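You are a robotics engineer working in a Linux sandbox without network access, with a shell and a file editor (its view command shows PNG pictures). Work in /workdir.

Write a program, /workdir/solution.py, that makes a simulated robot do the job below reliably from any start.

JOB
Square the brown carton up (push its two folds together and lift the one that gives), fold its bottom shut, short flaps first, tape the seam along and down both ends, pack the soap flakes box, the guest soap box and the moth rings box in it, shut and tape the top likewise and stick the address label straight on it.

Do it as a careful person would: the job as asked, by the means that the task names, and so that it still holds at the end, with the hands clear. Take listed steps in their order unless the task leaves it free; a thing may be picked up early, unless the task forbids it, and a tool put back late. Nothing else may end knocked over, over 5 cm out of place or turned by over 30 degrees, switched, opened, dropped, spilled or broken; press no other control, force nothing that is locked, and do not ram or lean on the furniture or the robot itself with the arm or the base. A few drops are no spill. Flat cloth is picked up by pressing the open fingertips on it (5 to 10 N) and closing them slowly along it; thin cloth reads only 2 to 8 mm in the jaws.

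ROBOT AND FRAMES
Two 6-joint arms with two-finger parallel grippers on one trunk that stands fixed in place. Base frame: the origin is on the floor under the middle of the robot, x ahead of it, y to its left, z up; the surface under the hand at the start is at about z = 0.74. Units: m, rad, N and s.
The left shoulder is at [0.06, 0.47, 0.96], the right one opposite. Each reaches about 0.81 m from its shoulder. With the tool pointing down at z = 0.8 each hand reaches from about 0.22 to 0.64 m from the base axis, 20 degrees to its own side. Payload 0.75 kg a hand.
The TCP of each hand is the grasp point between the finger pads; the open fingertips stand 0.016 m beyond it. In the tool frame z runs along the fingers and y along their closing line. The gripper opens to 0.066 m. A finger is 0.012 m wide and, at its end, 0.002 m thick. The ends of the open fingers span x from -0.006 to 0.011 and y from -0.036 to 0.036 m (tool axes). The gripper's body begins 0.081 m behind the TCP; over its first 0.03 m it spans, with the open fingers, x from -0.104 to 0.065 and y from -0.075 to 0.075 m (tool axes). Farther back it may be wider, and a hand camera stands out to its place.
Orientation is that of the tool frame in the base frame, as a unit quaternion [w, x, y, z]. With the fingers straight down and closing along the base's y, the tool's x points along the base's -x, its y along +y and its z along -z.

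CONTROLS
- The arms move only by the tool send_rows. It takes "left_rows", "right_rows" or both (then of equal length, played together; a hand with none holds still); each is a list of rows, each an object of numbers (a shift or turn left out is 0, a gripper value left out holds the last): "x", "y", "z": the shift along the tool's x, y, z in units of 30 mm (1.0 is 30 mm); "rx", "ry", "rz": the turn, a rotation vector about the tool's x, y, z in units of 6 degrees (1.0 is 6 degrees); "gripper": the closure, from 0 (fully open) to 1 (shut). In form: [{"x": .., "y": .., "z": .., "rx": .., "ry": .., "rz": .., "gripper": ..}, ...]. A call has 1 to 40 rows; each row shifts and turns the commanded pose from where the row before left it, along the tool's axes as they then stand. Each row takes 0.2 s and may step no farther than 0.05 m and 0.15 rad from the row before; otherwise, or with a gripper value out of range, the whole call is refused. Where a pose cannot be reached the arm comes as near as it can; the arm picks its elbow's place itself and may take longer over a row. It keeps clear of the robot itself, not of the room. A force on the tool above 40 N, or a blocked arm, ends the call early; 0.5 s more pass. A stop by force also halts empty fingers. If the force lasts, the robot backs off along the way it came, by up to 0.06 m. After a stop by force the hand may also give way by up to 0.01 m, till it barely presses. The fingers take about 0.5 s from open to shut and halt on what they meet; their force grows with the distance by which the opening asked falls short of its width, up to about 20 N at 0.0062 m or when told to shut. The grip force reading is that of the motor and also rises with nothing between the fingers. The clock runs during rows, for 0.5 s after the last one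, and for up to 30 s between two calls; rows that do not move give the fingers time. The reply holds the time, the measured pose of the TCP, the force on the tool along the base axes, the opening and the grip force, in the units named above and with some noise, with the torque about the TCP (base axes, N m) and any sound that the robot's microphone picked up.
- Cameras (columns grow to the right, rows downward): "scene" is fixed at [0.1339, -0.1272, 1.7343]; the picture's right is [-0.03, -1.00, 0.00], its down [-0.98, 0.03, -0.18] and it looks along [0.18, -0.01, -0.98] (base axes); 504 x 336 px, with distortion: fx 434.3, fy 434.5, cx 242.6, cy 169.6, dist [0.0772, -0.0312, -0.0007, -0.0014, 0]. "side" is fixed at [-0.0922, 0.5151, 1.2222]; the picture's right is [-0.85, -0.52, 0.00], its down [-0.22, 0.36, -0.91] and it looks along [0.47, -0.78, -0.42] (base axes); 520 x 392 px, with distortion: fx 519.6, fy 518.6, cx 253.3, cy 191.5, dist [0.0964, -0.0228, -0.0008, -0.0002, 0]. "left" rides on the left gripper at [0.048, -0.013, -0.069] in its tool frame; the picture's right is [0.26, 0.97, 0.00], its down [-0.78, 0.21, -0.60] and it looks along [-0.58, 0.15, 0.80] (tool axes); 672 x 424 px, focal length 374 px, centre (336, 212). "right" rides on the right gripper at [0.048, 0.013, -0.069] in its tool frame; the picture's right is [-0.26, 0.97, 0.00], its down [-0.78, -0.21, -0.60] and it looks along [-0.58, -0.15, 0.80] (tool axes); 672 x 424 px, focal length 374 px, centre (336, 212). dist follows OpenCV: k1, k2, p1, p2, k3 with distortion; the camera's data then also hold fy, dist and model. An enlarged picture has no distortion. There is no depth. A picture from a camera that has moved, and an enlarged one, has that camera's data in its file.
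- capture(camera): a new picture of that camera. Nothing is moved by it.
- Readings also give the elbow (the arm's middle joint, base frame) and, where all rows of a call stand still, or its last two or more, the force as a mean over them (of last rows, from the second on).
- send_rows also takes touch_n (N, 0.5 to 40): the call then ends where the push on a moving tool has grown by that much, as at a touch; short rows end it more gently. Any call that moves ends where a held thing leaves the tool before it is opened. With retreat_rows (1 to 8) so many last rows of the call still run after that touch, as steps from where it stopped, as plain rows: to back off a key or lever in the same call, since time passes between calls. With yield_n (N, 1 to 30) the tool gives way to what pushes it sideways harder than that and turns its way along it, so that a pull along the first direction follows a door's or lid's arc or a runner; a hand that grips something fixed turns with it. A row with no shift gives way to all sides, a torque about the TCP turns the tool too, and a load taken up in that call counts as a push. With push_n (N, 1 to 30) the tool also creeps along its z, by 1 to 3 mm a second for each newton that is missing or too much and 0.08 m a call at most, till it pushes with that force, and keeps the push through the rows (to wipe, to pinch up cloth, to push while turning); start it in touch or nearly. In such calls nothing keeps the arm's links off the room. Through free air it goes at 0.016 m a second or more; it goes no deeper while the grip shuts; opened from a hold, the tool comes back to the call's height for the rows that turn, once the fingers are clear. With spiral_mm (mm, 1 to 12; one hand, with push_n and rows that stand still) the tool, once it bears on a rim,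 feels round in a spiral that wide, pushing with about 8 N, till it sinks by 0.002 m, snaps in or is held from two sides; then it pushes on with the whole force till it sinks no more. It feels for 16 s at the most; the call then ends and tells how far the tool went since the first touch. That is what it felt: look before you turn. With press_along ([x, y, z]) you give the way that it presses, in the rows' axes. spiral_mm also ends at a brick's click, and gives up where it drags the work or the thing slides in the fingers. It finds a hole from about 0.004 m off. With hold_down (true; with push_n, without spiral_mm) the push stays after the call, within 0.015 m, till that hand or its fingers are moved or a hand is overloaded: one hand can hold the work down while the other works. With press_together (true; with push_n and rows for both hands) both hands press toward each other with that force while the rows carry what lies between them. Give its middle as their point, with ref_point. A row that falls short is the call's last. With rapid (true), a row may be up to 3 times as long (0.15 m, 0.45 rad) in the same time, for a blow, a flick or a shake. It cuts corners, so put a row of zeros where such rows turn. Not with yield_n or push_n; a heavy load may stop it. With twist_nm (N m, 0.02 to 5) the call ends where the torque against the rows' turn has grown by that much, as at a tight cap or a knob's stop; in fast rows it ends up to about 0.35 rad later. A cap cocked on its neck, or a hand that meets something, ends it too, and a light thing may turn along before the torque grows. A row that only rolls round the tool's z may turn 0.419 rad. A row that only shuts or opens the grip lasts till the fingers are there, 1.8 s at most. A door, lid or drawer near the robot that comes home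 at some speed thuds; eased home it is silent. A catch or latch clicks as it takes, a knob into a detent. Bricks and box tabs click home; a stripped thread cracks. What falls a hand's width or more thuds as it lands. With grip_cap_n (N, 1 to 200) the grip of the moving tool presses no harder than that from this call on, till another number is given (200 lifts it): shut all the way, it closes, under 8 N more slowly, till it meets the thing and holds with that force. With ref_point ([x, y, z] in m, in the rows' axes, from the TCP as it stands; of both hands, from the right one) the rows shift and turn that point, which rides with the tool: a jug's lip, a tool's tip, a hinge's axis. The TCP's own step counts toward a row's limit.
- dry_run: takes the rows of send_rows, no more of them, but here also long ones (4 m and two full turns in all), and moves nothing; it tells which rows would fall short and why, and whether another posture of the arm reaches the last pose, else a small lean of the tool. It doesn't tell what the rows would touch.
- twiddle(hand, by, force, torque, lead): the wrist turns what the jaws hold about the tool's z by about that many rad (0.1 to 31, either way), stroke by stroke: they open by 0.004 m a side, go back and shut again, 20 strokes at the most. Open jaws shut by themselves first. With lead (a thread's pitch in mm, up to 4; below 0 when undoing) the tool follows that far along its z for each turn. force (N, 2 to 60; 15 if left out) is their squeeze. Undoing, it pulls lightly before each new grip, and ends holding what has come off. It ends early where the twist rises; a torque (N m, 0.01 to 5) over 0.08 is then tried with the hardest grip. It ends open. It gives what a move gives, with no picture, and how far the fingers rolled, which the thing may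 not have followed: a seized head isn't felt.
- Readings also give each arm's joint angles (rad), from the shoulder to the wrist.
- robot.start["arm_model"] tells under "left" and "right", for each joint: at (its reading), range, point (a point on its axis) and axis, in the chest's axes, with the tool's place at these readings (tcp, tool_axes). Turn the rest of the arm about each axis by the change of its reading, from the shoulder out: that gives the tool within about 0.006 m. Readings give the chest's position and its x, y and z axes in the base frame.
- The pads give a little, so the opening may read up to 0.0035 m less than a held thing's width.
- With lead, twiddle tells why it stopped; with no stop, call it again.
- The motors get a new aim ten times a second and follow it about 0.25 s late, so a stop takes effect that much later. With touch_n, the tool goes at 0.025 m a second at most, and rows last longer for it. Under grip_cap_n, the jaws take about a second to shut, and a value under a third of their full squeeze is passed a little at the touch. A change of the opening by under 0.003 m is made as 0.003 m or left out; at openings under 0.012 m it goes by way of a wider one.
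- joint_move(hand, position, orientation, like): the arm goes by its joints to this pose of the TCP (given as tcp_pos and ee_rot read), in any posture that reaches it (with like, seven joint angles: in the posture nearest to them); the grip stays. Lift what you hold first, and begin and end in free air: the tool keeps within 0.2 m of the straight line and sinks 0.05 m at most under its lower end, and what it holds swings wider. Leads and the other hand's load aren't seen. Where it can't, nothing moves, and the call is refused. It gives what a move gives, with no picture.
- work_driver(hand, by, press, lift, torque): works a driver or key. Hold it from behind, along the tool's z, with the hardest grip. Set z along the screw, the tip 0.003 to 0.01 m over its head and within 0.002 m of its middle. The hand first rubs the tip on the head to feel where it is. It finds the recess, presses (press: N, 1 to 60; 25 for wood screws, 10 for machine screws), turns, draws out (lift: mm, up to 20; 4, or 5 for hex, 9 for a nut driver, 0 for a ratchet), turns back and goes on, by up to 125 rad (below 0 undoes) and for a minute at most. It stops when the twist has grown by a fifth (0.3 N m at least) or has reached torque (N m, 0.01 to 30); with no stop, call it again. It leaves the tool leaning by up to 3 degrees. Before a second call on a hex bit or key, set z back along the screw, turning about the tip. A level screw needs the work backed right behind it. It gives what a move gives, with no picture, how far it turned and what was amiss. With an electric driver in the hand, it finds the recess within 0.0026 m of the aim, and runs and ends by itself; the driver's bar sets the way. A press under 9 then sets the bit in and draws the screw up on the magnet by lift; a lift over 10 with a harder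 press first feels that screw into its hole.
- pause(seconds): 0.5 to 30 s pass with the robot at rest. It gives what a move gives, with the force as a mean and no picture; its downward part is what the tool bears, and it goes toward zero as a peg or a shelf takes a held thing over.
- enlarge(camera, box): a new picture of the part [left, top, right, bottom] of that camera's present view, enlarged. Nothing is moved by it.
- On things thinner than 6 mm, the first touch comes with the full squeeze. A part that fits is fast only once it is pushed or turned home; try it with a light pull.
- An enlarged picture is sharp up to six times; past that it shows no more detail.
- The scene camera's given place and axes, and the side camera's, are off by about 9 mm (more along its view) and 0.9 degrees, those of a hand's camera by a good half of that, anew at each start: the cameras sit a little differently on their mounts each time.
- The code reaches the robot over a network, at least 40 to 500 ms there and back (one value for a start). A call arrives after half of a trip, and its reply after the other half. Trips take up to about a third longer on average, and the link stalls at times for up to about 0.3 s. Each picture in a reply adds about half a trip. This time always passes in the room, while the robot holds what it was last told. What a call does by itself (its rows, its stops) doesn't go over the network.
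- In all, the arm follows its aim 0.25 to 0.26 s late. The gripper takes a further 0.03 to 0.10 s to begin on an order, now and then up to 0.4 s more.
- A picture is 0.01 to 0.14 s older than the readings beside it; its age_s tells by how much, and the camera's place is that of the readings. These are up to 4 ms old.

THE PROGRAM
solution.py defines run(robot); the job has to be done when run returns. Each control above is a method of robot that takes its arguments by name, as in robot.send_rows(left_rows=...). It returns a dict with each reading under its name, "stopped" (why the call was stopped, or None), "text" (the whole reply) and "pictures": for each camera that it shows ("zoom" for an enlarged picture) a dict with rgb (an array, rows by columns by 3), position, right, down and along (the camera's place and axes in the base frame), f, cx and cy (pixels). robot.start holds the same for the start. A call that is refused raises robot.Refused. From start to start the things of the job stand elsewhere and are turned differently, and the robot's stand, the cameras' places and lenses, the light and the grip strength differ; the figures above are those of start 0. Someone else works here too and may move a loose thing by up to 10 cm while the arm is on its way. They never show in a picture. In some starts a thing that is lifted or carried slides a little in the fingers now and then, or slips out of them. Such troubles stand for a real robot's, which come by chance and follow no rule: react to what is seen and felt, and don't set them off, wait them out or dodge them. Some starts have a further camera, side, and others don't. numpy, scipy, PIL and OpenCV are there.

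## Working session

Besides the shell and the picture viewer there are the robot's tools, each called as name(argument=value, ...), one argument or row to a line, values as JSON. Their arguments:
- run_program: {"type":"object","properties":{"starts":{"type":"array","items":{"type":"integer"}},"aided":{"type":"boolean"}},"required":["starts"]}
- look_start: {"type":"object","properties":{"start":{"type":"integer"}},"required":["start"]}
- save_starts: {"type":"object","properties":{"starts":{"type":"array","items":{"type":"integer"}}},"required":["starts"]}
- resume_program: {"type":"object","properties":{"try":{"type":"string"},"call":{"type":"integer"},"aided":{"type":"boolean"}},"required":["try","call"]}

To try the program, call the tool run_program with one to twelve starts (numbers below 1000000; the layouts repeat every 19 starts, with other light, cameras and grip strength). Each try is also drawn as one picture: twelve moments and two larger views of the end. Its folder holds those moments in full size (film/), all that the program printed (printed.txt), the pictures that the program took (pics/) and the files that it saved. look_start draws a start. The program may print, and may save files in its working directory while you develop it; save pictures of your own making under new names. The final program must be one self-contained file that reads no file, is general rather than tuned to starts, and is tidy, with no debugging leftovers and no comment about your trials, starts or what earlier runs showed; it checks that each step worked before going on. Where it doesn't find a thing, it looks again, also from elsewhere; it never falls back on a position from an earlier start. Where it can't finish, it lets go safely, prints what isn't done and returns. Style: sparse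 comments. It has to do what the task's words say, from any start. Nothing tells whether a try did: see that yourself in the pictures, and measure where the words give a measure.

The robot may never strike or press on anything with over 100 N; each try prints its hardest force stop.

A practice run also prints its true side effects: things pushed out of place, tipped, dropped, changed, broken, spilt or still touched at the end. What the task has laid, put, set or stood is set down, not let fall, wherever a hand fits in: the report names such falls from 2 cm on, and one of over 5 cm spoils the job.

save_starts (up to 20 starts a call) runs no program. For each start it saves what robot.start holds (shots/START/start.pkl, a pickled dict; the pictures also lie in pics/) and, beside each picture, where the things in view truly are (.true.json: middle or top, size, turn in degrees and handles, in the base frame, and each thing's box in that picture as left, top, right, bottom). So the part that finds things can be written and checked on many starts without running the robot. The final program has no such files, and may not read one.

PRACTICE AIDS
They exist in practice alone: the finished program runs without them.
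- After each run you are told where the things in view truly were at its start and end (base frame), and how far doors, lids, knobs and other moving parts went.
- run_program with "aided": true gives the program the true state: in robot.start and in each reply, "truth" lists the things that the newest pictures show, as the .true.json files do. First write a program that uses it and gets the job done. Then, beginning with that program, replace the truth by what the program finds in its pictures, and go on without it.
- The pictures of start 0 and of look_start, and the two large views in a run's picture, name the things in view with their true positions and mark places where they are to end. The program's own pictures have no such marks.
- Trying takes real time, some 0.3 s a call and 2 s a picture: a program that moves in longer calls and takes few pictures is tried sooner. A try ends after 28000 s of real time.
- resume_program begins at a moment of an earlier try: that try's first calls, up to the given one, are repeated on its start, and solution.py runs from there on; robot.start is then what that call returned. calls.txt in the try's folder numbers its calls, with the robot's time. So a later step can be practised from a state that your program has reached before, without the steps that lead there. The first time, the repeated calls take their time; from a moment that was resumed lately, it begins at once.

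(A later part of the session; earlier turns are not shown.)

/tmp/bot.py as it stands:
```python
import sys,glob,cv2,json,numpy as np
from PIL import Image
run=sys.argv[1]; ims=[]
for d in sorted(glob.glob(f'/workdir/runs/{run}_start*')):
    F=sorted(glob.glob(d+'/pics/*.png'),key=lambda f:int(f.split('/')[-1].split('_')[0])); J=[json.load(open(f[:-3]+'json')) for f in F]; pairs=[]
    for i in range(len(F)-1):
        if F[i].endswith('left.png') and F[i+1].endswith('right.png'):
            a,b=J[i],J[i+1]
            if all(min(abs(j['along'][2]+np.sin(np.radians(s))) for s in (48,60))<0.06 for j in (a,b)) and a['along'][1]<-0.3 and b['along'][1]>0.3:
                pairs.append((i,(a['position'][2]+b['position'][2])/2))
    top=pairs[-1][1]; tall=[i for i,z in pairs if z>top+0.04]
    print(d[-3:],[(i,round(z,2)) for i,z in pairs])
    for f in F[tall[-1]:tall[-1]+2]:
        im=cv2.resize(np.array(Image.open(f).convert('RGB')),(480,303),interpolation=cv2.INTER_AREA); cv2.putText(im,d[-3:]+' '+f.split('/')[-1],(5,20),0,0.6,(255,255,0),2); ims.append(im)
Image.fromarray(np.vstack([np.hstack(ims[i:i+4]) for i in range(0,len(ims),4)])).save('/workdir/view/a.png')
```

View /workdir/view/tops.png

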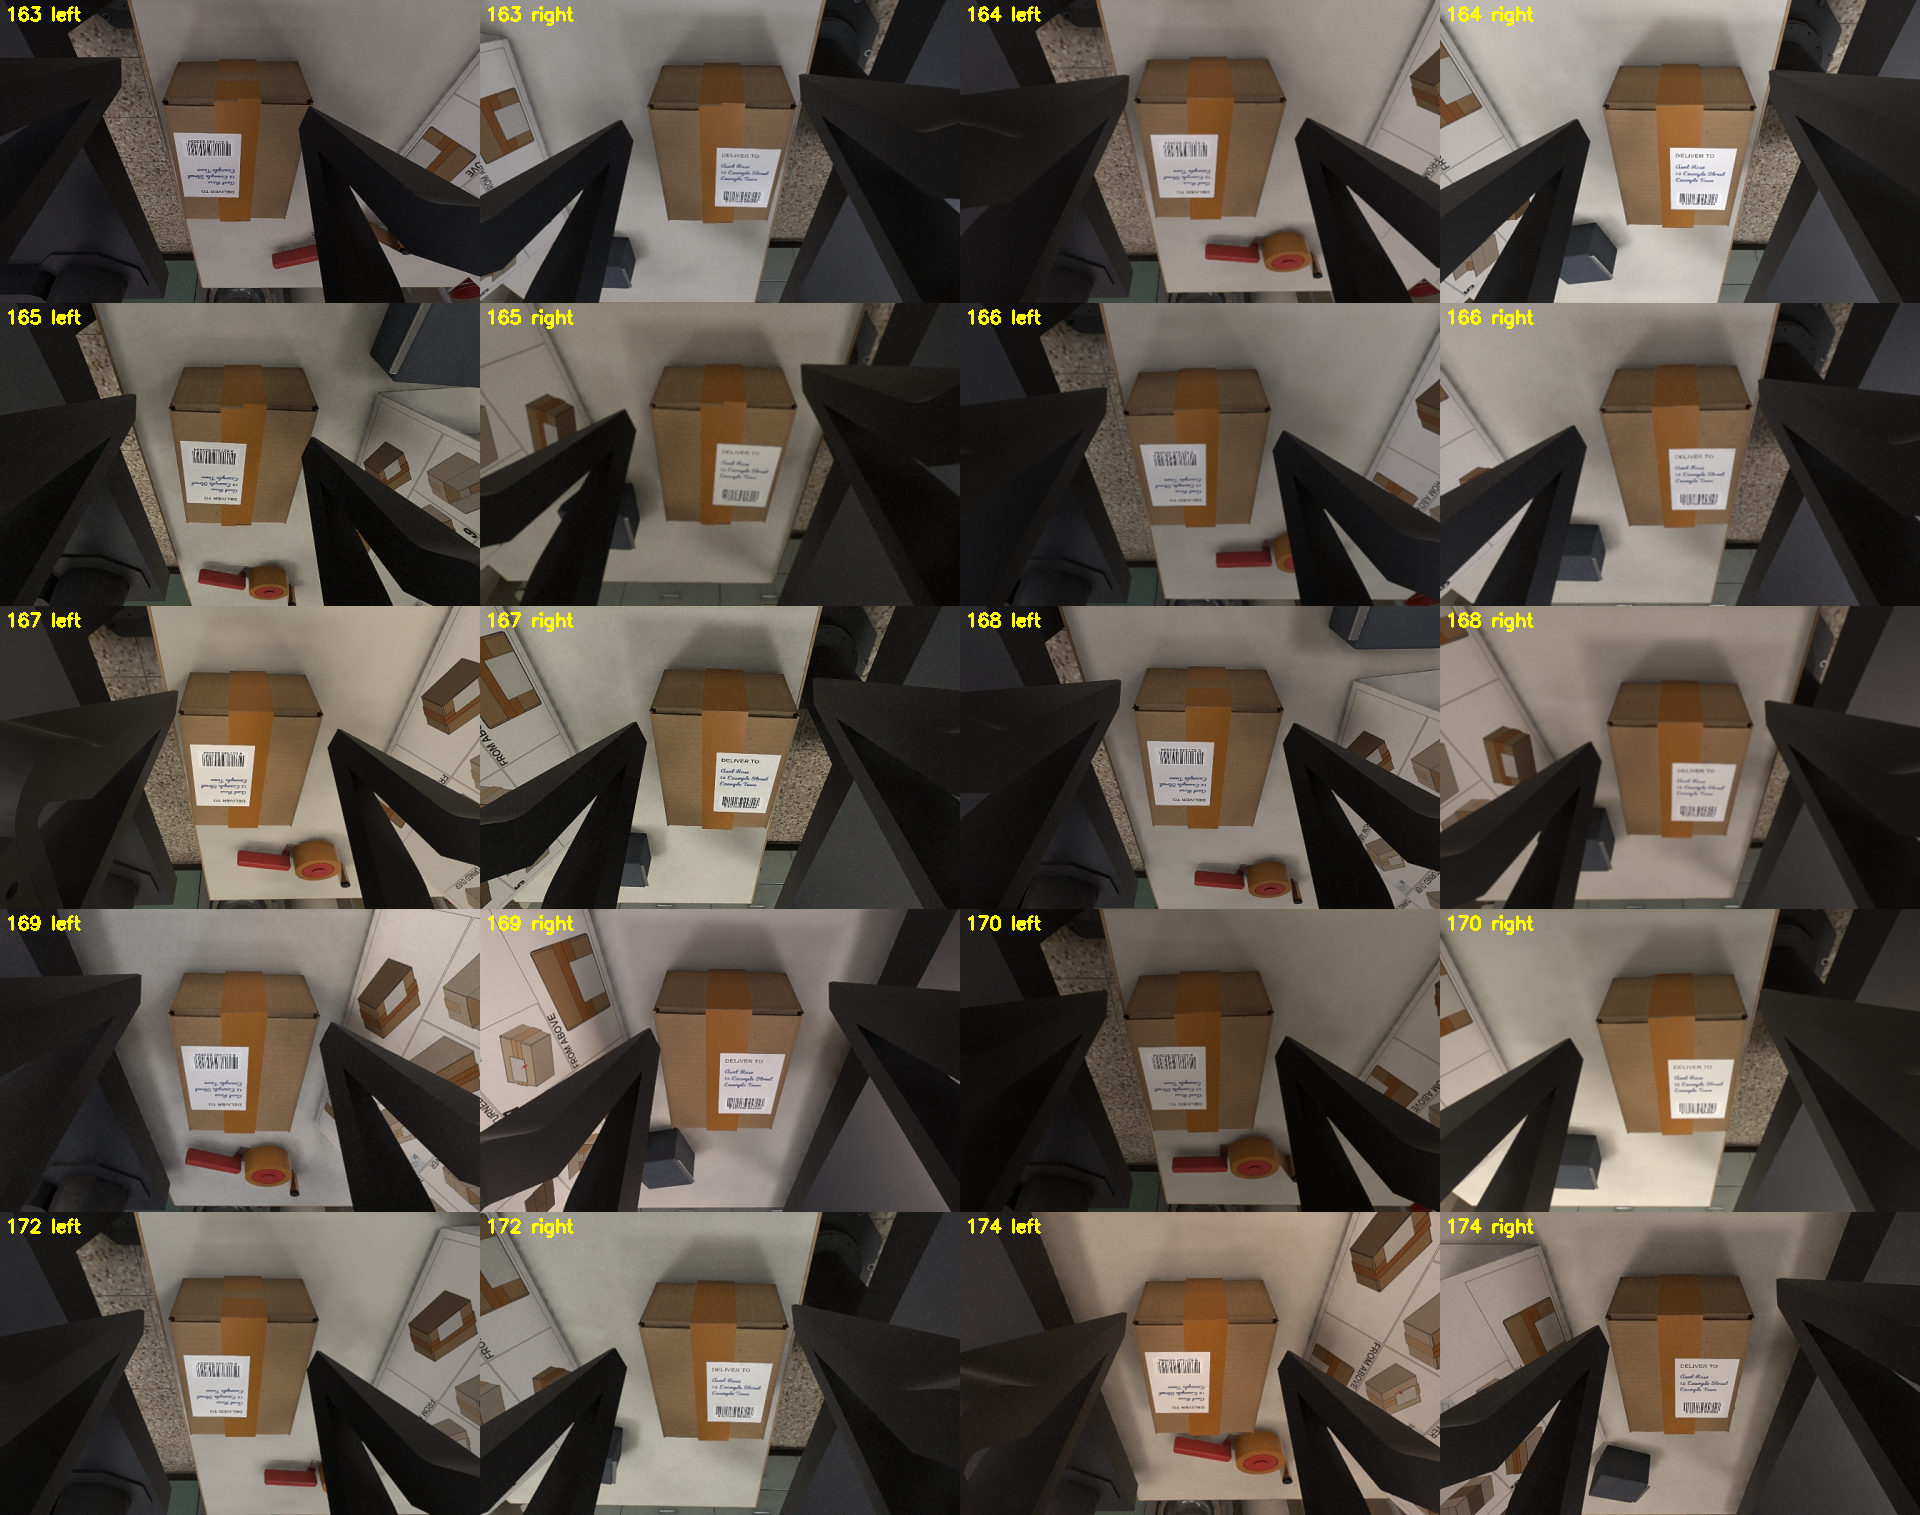

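View /workdir/view/a.png

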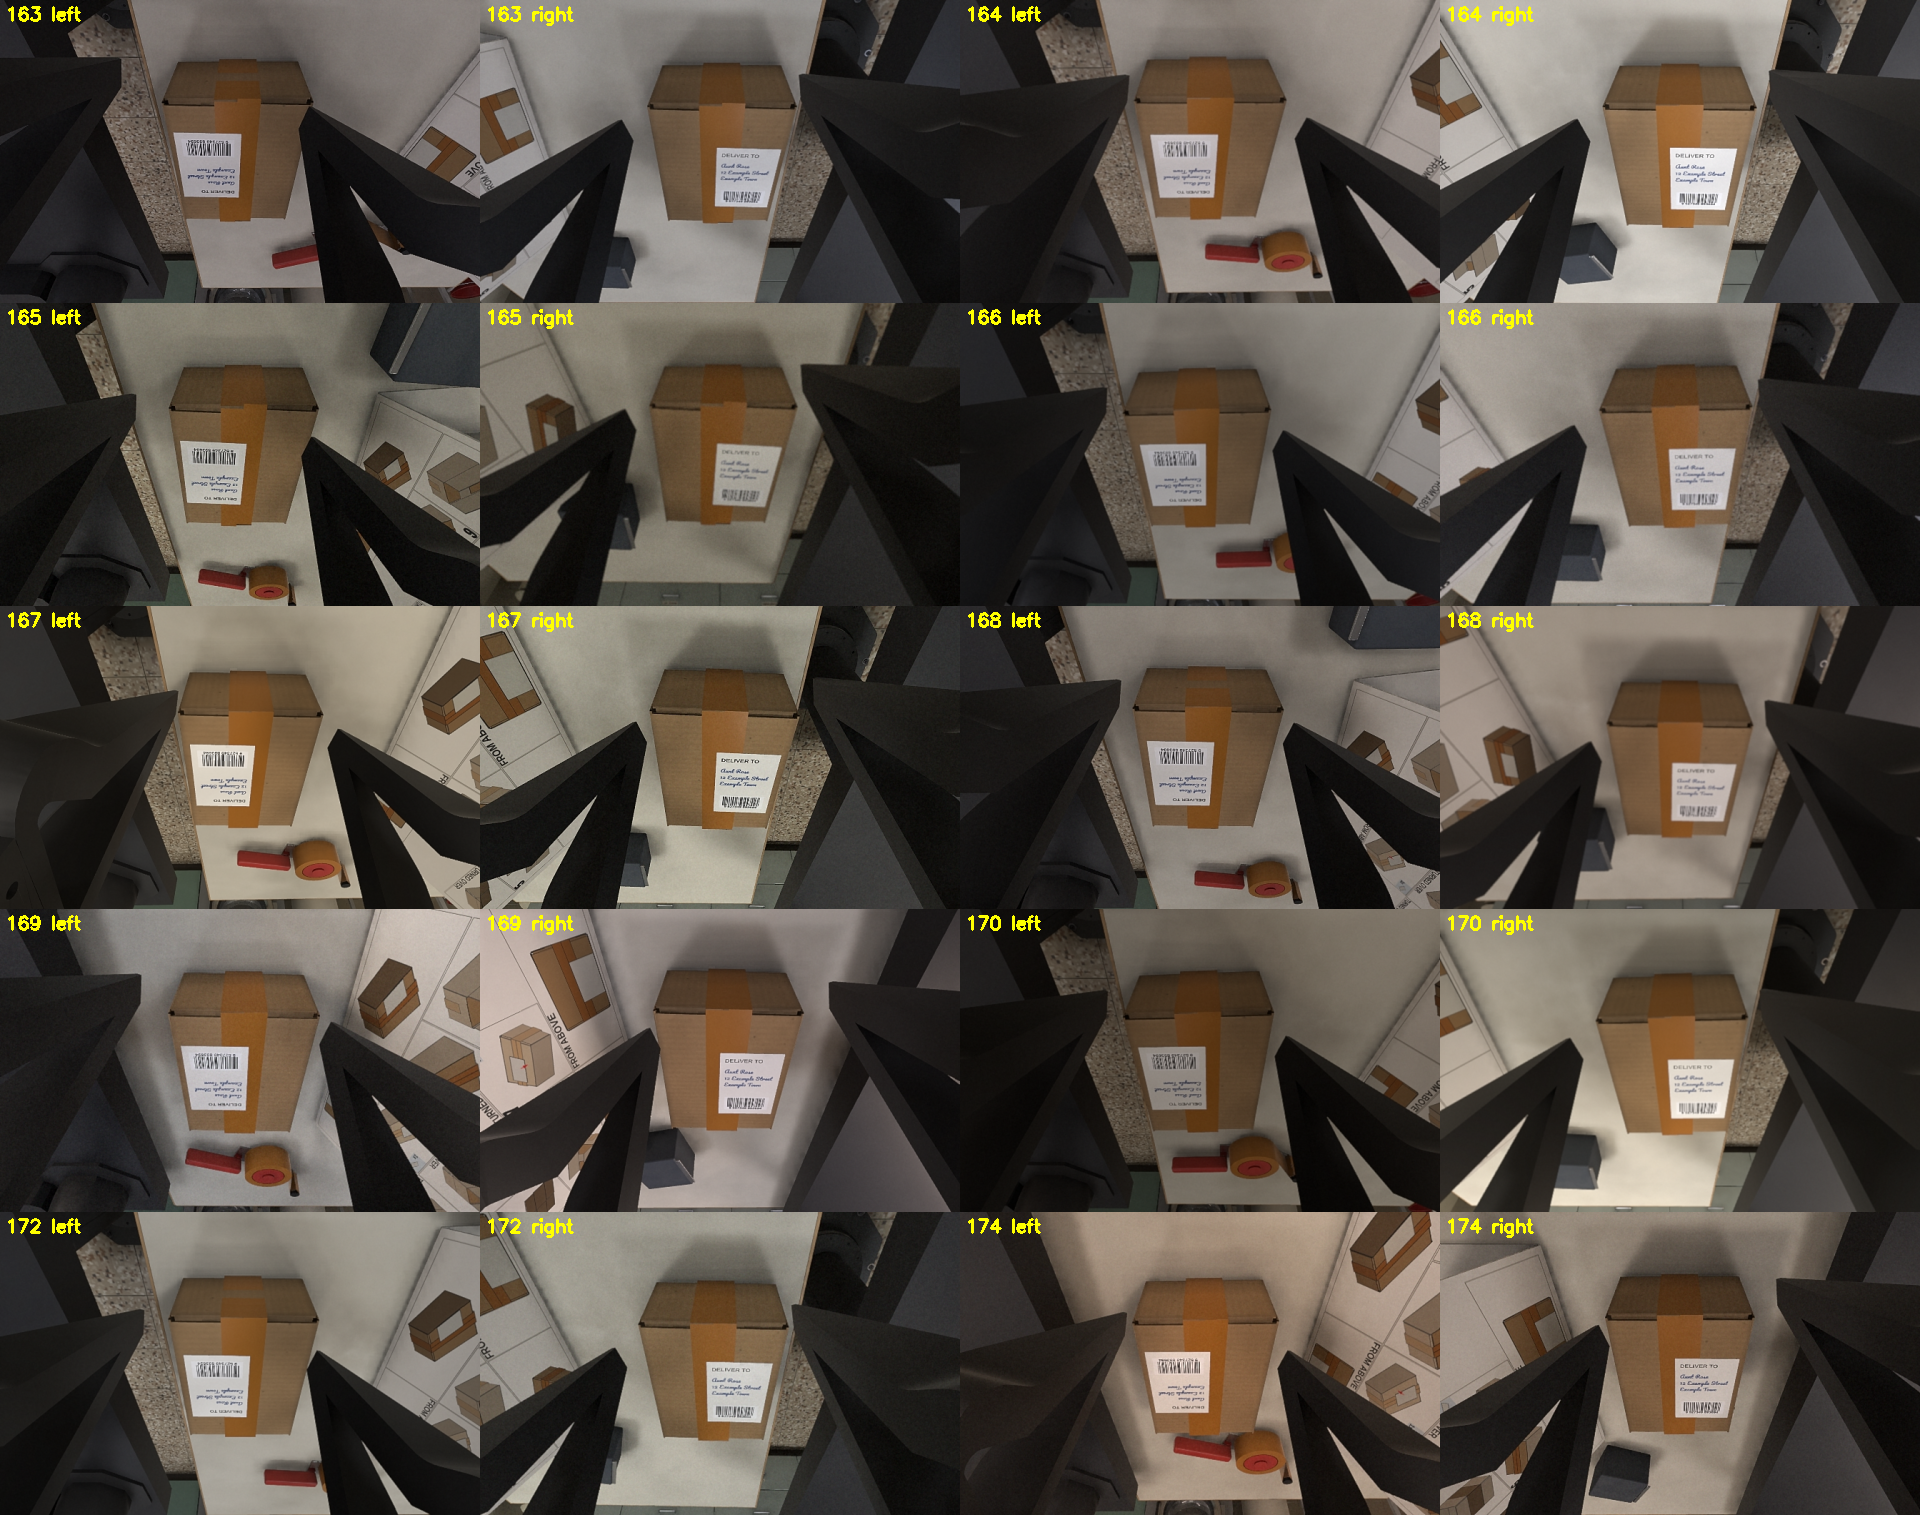

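```bash
cd /workdir; sed -i 's/<0.06 for j/<0.1 for j/' /tmp/bot.py; python /tmp/bot.py 132 | cut -c1-200
```

```text
163 [(55, 0.88), (58, 0.87), (95, 1.14), (152, 1.21), (200, 1.2), (216, 1.21), (256, 1.2), (281, 1.13), (318, 1.08), (321, 1.08), (358, 1.07), (392, 1.07), (409, 1.07), (412, 1.07)]
164 [(97, 1.13), (133, 1.13), (187, 1.07), (222, 1.07), (241, 1.07), (244, 1.07)]
165 [(64, 0.87), (67, 0.87), (99, 1.14), (134, 1.13), (171, 1.08), (216, 1.07), (251, 1.07), (270, 1.07), (273, 1.07)]
166 [(55, 0.88), (58, 0.87), (90, 1.14), (126, 1.13), (167, 1.0), (182, 1.07), (220, 1.07), (240, 1.07), (243, 1.07)]
167 [(55, 0.88), (58, 0.87), (90, 1.14), (124, 1.13), (127, 1.02), (167, 1.0), (182, 1.07), (217, 1.07), (236, 1.07), (239, 1.07)]
168 [(58, 0.87), (94, 1.13), (130, 1.13), (185, 1.07), (219, 1.07), (238, 1.07), (241, 1.07)]
169 [(55, 0.88), (58, 0.88), (94, 1.14), (127, 1.13), (182, 1.07), (214, 1.07), (233, 1.07), (236, 1.07)]
170 [(51, 1.02), (74, 0.88), (77, 0.88), (109, 1.13), (146, 1.13), (188, 1.0), (203, 1.07), (234, 1.07), (254, 1.07), (257, 1.07)]
172 [(94, 1.14), (131, 1.13), (138, 1.21), (147, 1.21), (173, 1.22), (193, 1.22), (213, 1.22), (233, 1.22), (249, 1.22), (265, 1.22), (278, 1.13), (337, 1.07), (372, 1.07), (391, 1.07), (394, 1.07)]
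174 [(55, 0.87), (58, 0.87), (61, 0.87), (64, 0.87), (67, 0.87), (70, 0.87), (80, 1.09), (87, 1.07), (90, 1.07), (102, 1.07), (121, 1.07), (128, 1.02), (132, 1.07), (136, 1.07), (139, 1.07), (142, 1.0
```

View /workdir/view/a.png

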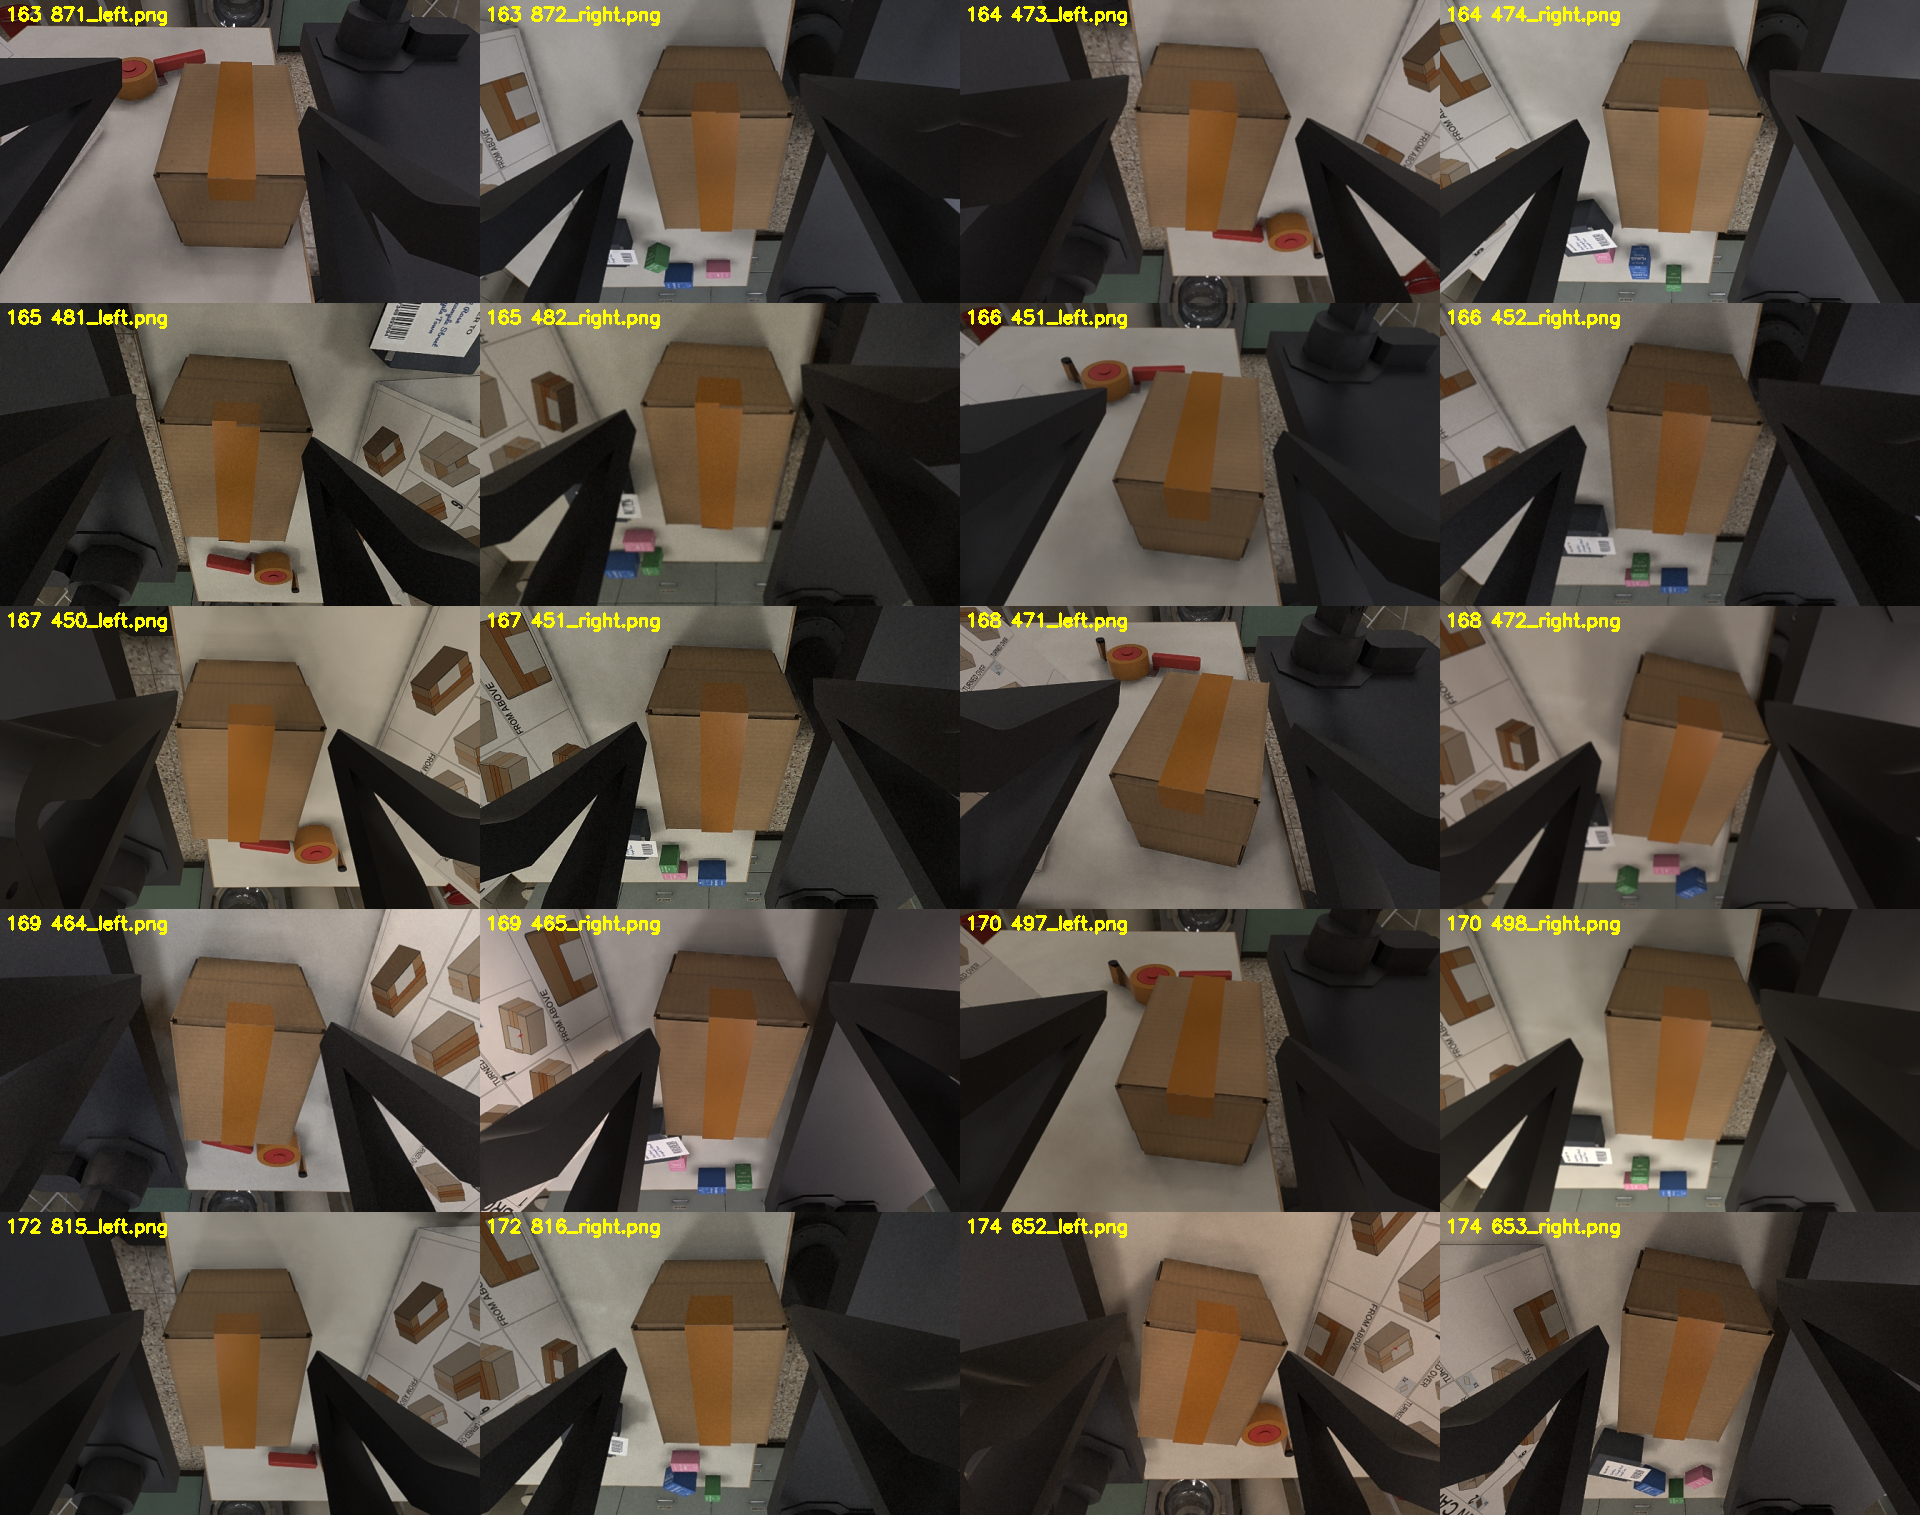

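```bash
cd /workdir && cmp solution.py keep/final_132.py && echo same && wc -l solution.py && grep -n "open(\|pickle\|truth\|imwrite\|np.save\|np.load\|import " solution.py | head -30; echo ---; grep -n "#" solution.py | cut -c1-170 | head -80; echo ---; grep -n "print(" solution.py | cut -c1-170
```

```text
same
2729 solution.py
2:import collections
3:import functools
4:import itertools
5:import math
6:import re
8:import cv2
9:import numpy as np
10:from scipy.spatial.transform import Rotation
---
20:# ---------------------------------------------------------------- geometry
21:# Angles are in degrees, except for joints and rotation vectors. A pose is (position, axes).
104:# A solid is a 5 x 3 array: centre, three axes, half sizes. Sets of them are stacked.
183:# ---------------------------------------------------------------- the robot's shape and kinematics
290:# ---------------------------------------------------------------- moving the arms
322:            # A stop resets the commanded poses of both hands.
572:# ---------------------------------------------------------------- cameras and their calibration
805:# ---------------------------------------------------------------- models of the things
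807:# A colour is a hue relative to the table's, the range of its strength, and the range of its brightness.
1038:# ---------------------------------------------------------------- fitting models to pictures
1216:# ---------------------------------------------------------------- strokes: what one hand does in a step
1307:# Arms that press toward each other yield forward.
1502:# Where a box goes in the carton, how the hand tilts, and how far off the middle it grips.
1639:    # Pressing on the wall bends the arm toward the robot, so the roller is aimed beyond the seam.
1683:# ---------------------------------------------------------------- choosing variants and places
1871:# ---------------------------------------------------------------- finding things
1970:# ---------------------------------------------------------------- looking and moving on purpose
2171:# ---------------------------------------------------------------- the job
2508:            # The gun seldom slides, and only outward.
2539:        # If it lies where the leaflet stood, it has pushed that back.
2585:        # The less the carton holds the roller back, the deeper it has to press.
---
2192:                print(f'Try {self.tries + 1} of {TRIES}: {trouble}.')
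2225:                print(trouble)
2727:            print(f'Could not {what}: {error}.\nNot done: ' + '; '.join(name for name, *_ in steps[done:]))
2729:    print('The carton is packed, taped and labelled.')
```

```bash
cd /workdir && ls -d */ | head -30; ls tries 2>/dev/null | tail -12; python -m pyflakes solution.py 2>&1 | head
```

```text
keep/
p/
pics/
runs/
shots/
src/
start0/
tools/
view/
python3.13: No module named pyflakes
```

```bash
cd /workdir && ls runs | grep -E "^132|_132|132_" | head -20; ls runs | tail -14
```

```text
132_start163
132_start164
132_start165
132_start166
132_start167
132_start168
132_start169
132_start170
132_start172
132_start174
128_start153
129_start153
130_start153
131_start155
132_start163
132_start164
132_start165
132_start166
132_start167
132_start168
132_start169
132_start170
132_start172
132_start174
```

```bash
cd /workdir && sed -n 2171,2330p solution.py
```

```text
# ---------------------------------------------------------------- the job

TRIES = 10


class Job(Worker):
    carton = property(lambda self: self.things['carton'])
    gun = property(lambda self: self.things['tape gun'])

    def __init__(self, robot):
        super().__init__(robot)
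        self.noted, self.bare, self.gun_place, self.turned, self.pinch = {}, [], None, None, None

    def attempt(self, step, *arguments):
        """Does a step. After trouble the hands back off, all is looked at anew, and the step goes on from how things are."""
        for self.tries in range(TRIES):
            try:
                if self.tries:
                    self.recover()
                return step(*arguments)
            except (Trouble, self.arms.robot.Refused) as trouble:
                print(f'Try {self.tries + 1} of {TRIES}: {trouble}.')
        raise Trouble('every try failed')

    def recover(self):
        self.back_off()
        if not self.things:
            return
        self.rest(*HANDS)
        c = self.carton
        for thing in [c] if self.pinch else self.things.values():
            if thing is c and self.turned:
                self.seek(c, [*c.variants(), self.turned] + [self.turned.but(lying=True)] * bool(self.turned.legs))
            elif not (thing is self.gun and self.held or self.still_near(thing)):
                self.seek(thing, thing.variants())
        self.turned = None
        if self.bare or min(c.near, c.far) < 75:
            self.inspect()
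        self.arrange()

    def inspect(self):
        """Finds how the carton's walls and flaps stand, from above and from both sides."""
        c = self.carton
        self.rest(*HANDS)
        views, cover = self.look(c), self.cover(c)
        self.watch(c)
        views += self.look(c)
        c.become(best_fit(c.variants(), views, cover).thing if c.lying else fit_flaps(c, views, cover))

    def give_up(self):
        for action in (self.back_off, lambda: self.held and self.lay_gun(), lambda: self.rest(*HANDS)):
            try:
                action()
            except (Trouble, self.arms.robot.Refused) as trouble:
                print(trouble)

    def prepare(self):
        self.things, leaflet, (self.room.near_edge, self.room.left_edge) = survey(*self.calibrate())
        del self.room.things['unseen']
        self.room.put('leaflet', leaflet)

    def has_moved(self, thing):
        return thing.name not in self.noted or thing.distance(self.noted[thing.name]) > 0.015

    def label(self):
        feeder = self.things['label feeder']
        return Label(x=feeder.x, y=feeder.y, z=feeder.z, yaw=feeder.yaw)

    def arrange(self):
        """Plans the carton's places among the gun and the feeder, and stands the boxes aside, the easiest first."""
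        room, neighbours = self.room, [self.gun_place or self.gun, self.things['label feeder']]
        if any(map(self.has_moved, neighbours)):
            self.update()
            room.put('tape gun', neighbours[0].bulk())
            for name in BOXES:
                room.put(name, NOTHING)
            self.plan = plan_places(room, self.carton, self.label())
            self.noted = {thing.name: thing.but() for thing in neighbours}
        pack = self.plan['top'].thing
        boxes = [box for name, box in self.things.items() if name in BOXES and not self.carton.holds(box)]

        def ease(box, hand='left'):
            return rate(room, Stroke(park_box, hand, box, box))
        while any(map(self.has_moved, boxes)):
            self.update()
            box = max(filter(self.has_moved, boxes), key=ease)
            if ease(box) < min(ease(box, 'right') - 0.005, 0) and not self.held:
                spot = relay_spot(room, box)
                self.handle(Stroke(park_box, 'right', box, spot), spot)
                self.check(box)
            later = [Stroke(pack_box, 'left', other, pack) for other in boxes if not self.has_moved(other)]
            rate_all(room, later)
            busy = joined([swept(later), *(swept(self.plan[name].needs) for name in self.plan if name not in ('label', 'top tape'))])
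            spot = parking_spot(room, box, pack, busy)
            self.handle(Stroke(park_box, 'left', box, spot), spot)
            self.check(box)
            self.noted[box.name] = box.but()

    def handle(self, stroke, target):
        arms, hand, box = self.arms, stroke.hand, stroke.things[0]
        self.ready(stroke)
        self.check(box)
        self.do('near', stroke)
        self.check(box)
        self.do('around', stroke, step=0.01)
        arms.grip(hand, 0, grip_cap_n=12)
        for phase, step in dict(lift=0.025, go=0.025, over=0.02, above=0.015, down=0.004).items():
            if not self.grips(hand, box.size[0]):
                raise Trouble(f'the {box.name} is not in the hand')
            if not arms.move({hand: stroke[phase]}, step, 0.12) and self.grips(hand, box.size[0]):
                here, (lifted,), (gripped,) = arms.goal(hand), stroke['lift'], stroke['around']
                self.move({hand: [raised(here, lifted[0][2] - here[0][2]), lifted, raised(gripped, 0.015)]}, 0.015)
                self.do('around', stroke, step=0.004)
                raise Trouble(f'the {box.name} met something on its way')
        arms.grip(hand, box.size[0] + 0.008)
        self.perform(stroke, out=0.01, away=0.025)
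        box.become(target)

    def bring(self, name, needs):
        """Moves the carton to its planned place, unless it has room enough where it is."""
        c, room, place = self.carton, self.room, self.plan[name]
        for enough in (0.009, 0.006, 0.003, 0, -0.004):
            self.update()
            if rate_all(room, needs(c)) >= min(enough, place.slack - 0.004):
                return
            target = c.but(x=place.thing.x, y=place.thing.y, yaw=place.thing.yaw)
            if c.lying and c.wall > 75 or enough < 0.009 and c.distance(target) < 0.005:
                return
            if c.lying:
                way = needs_to_shift(room, slide, HANDS, c, target)
                direct = rate_all(room, way) if c.wall < 6 else -1
                if direct < 0.002:
                    wish = target.but(y=(c.y + target.y) / 2 if c.wall < 6 else target.y, yaw=c.yaw)
                    detour = best_place(room, wish, lambda via: needs_to_shift(room, slide, HANDS, via.but(wall=2), target.but(wall=2))
                                        + needs_to_shift(room, tow, ['right' if c.y < 0 else 'left'], c, via), 0)
                    way = detour.needs[-1:] if detour.slack > direct + 0.003 else way
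            else:
                ways = [(0, (carry, HANDS))] + [(0.006, (drag, [hand])) for hand in HANDS if min(c.near, c.far) > 25]
                way = best_of(room, ways, lambda way: needs_to_shift(room, *way, c, target)).needs
            self.shift([need for need in way if isinstance(need, Stroke)])
        raise Trouble('the carton does not come to its place')

    def shift(self, strokes):
        """Carries out strokes that take the carton somewhere."""
        c, steps = self.carton, dict(near=0.022, down=0.004, press=0.004, clamp=0.005, lift=0.008, go=0.016, lower=0.004, free=0.008)
        target = [thing for thing in strokes[0].things if isinstance(thing, Carton)][-1]
        self.ready(*strokes)
        self.check(c)
        self.turned = target if (target.lying, target.legs) != (c.lying, c.legs) else None
        for phase in list(strokes[0].phases())[1:]:
            if not self.arms.move({stroke.hand: stroke[phase] for stroke in strokes}, steps.get(phase, 0.02), 0.105):
                if phase == 'go' and strokes[0].make is carry:
                    self.put_back(strokes)
                raise Trouble('a hand was stopped at the carton')
            if phase == 'down':
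                self.clear_table(strokes)
            if phase == 'clamp' and strokes[0].make is carry:
                self.tighten(strokes)
        c.become(target)
        self.look(c)
```

```bash
cd /workdir && for s in 172 163; do echo == $s; cat runs/132_start$s/printed.txt | cut -c1-200; ls runs/132_start$s | head; wc -l runs/132_start$s/calls.txt; grep -n -i "stop\|refus" runs/132_start$s/calls.txt | cut -c1-220 | head -20; done; head -5 runs/132_start172/calls.txt | cut -c1-200; cat /tmp/lp.py
```

```text
== 172
Try 1 of 10: the right hand was stopped on its way.
Try 2 of 10: no room for the right hand to work.
Try 3 of 10: no room for the right hand to work.
Try 4 of 10: no room for the right hand to work.
Try 5 of 10: no room for the right hand to work.
Try 6 of 10: no room for the right hand to work.
Try 7 of 10: no room for the right hand to work.
The carton is packed, taped and labelled.
calls.txt
film
film.png
pics
printed.txt
solution.py
1156 runs/132_start172/calls.txt
== 163
Try 1 of 10: the carton has moved.
Try 2 of 10: no room for the right hand to work.
Try 3 of 10: the tape does not hold the flaps.
Try 4 of 10: the carton has moved.
Try 5 of 10: the tape does not hold the flaps.
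Try 1 of 10: the soap flakes box is not in the hand.
The carton is packed, taped and labelled.
calls.txt
film
film.png
pics
printed.txt
solution.py
1251 runs/132_start163/calls.txt
1 0.9 s joint_move
2 5.6 s send_rows
3 6.6 s joint_move
4 11.0 s send_rows
5 11.3 s enlarge
import sys,glob,cv2,json,numpy as np
from PIL import Image
run=sys.argv[1]; d=f'/workdir/runs/{run}'
F=sorted(glob.glob(d+'/pics/*.png'),key=lambda f:int(f.split('/')[-1].split('_')[0]))
if len(sys.argv)==2: print(' '.join(f.split('/')[-1].replace('_','')[:-4].rstrip('abcdefghijklmnopqrstuvwxyz')+f.split('_')[-1][0] for f in F))
else:
    cols=int(sys.argv[2]); ims=[]
    for n in sys.argv[3:]:
        f=[f for f in F if int(f.split('/')[-1].split('_')[0])==int(n)][0]
        im=cv2.resize(np.array(Image.open(f).convert('RGB')),(440,285),interpolation=cv2.INTER_AREA); cv2.putText(im,f.split('/')[-1][:-4],(5,20),0,0.55,(255,255,0),2); ims.append(im)
    ims+=[ims[0]*0]*(-len(ims)%cols)
    Image.fromarray(np.vstack([np.hstack(ims[i:i+cols]) for i in range(0,len(ims),cols)])).save('/workdir/view/a.png')
```

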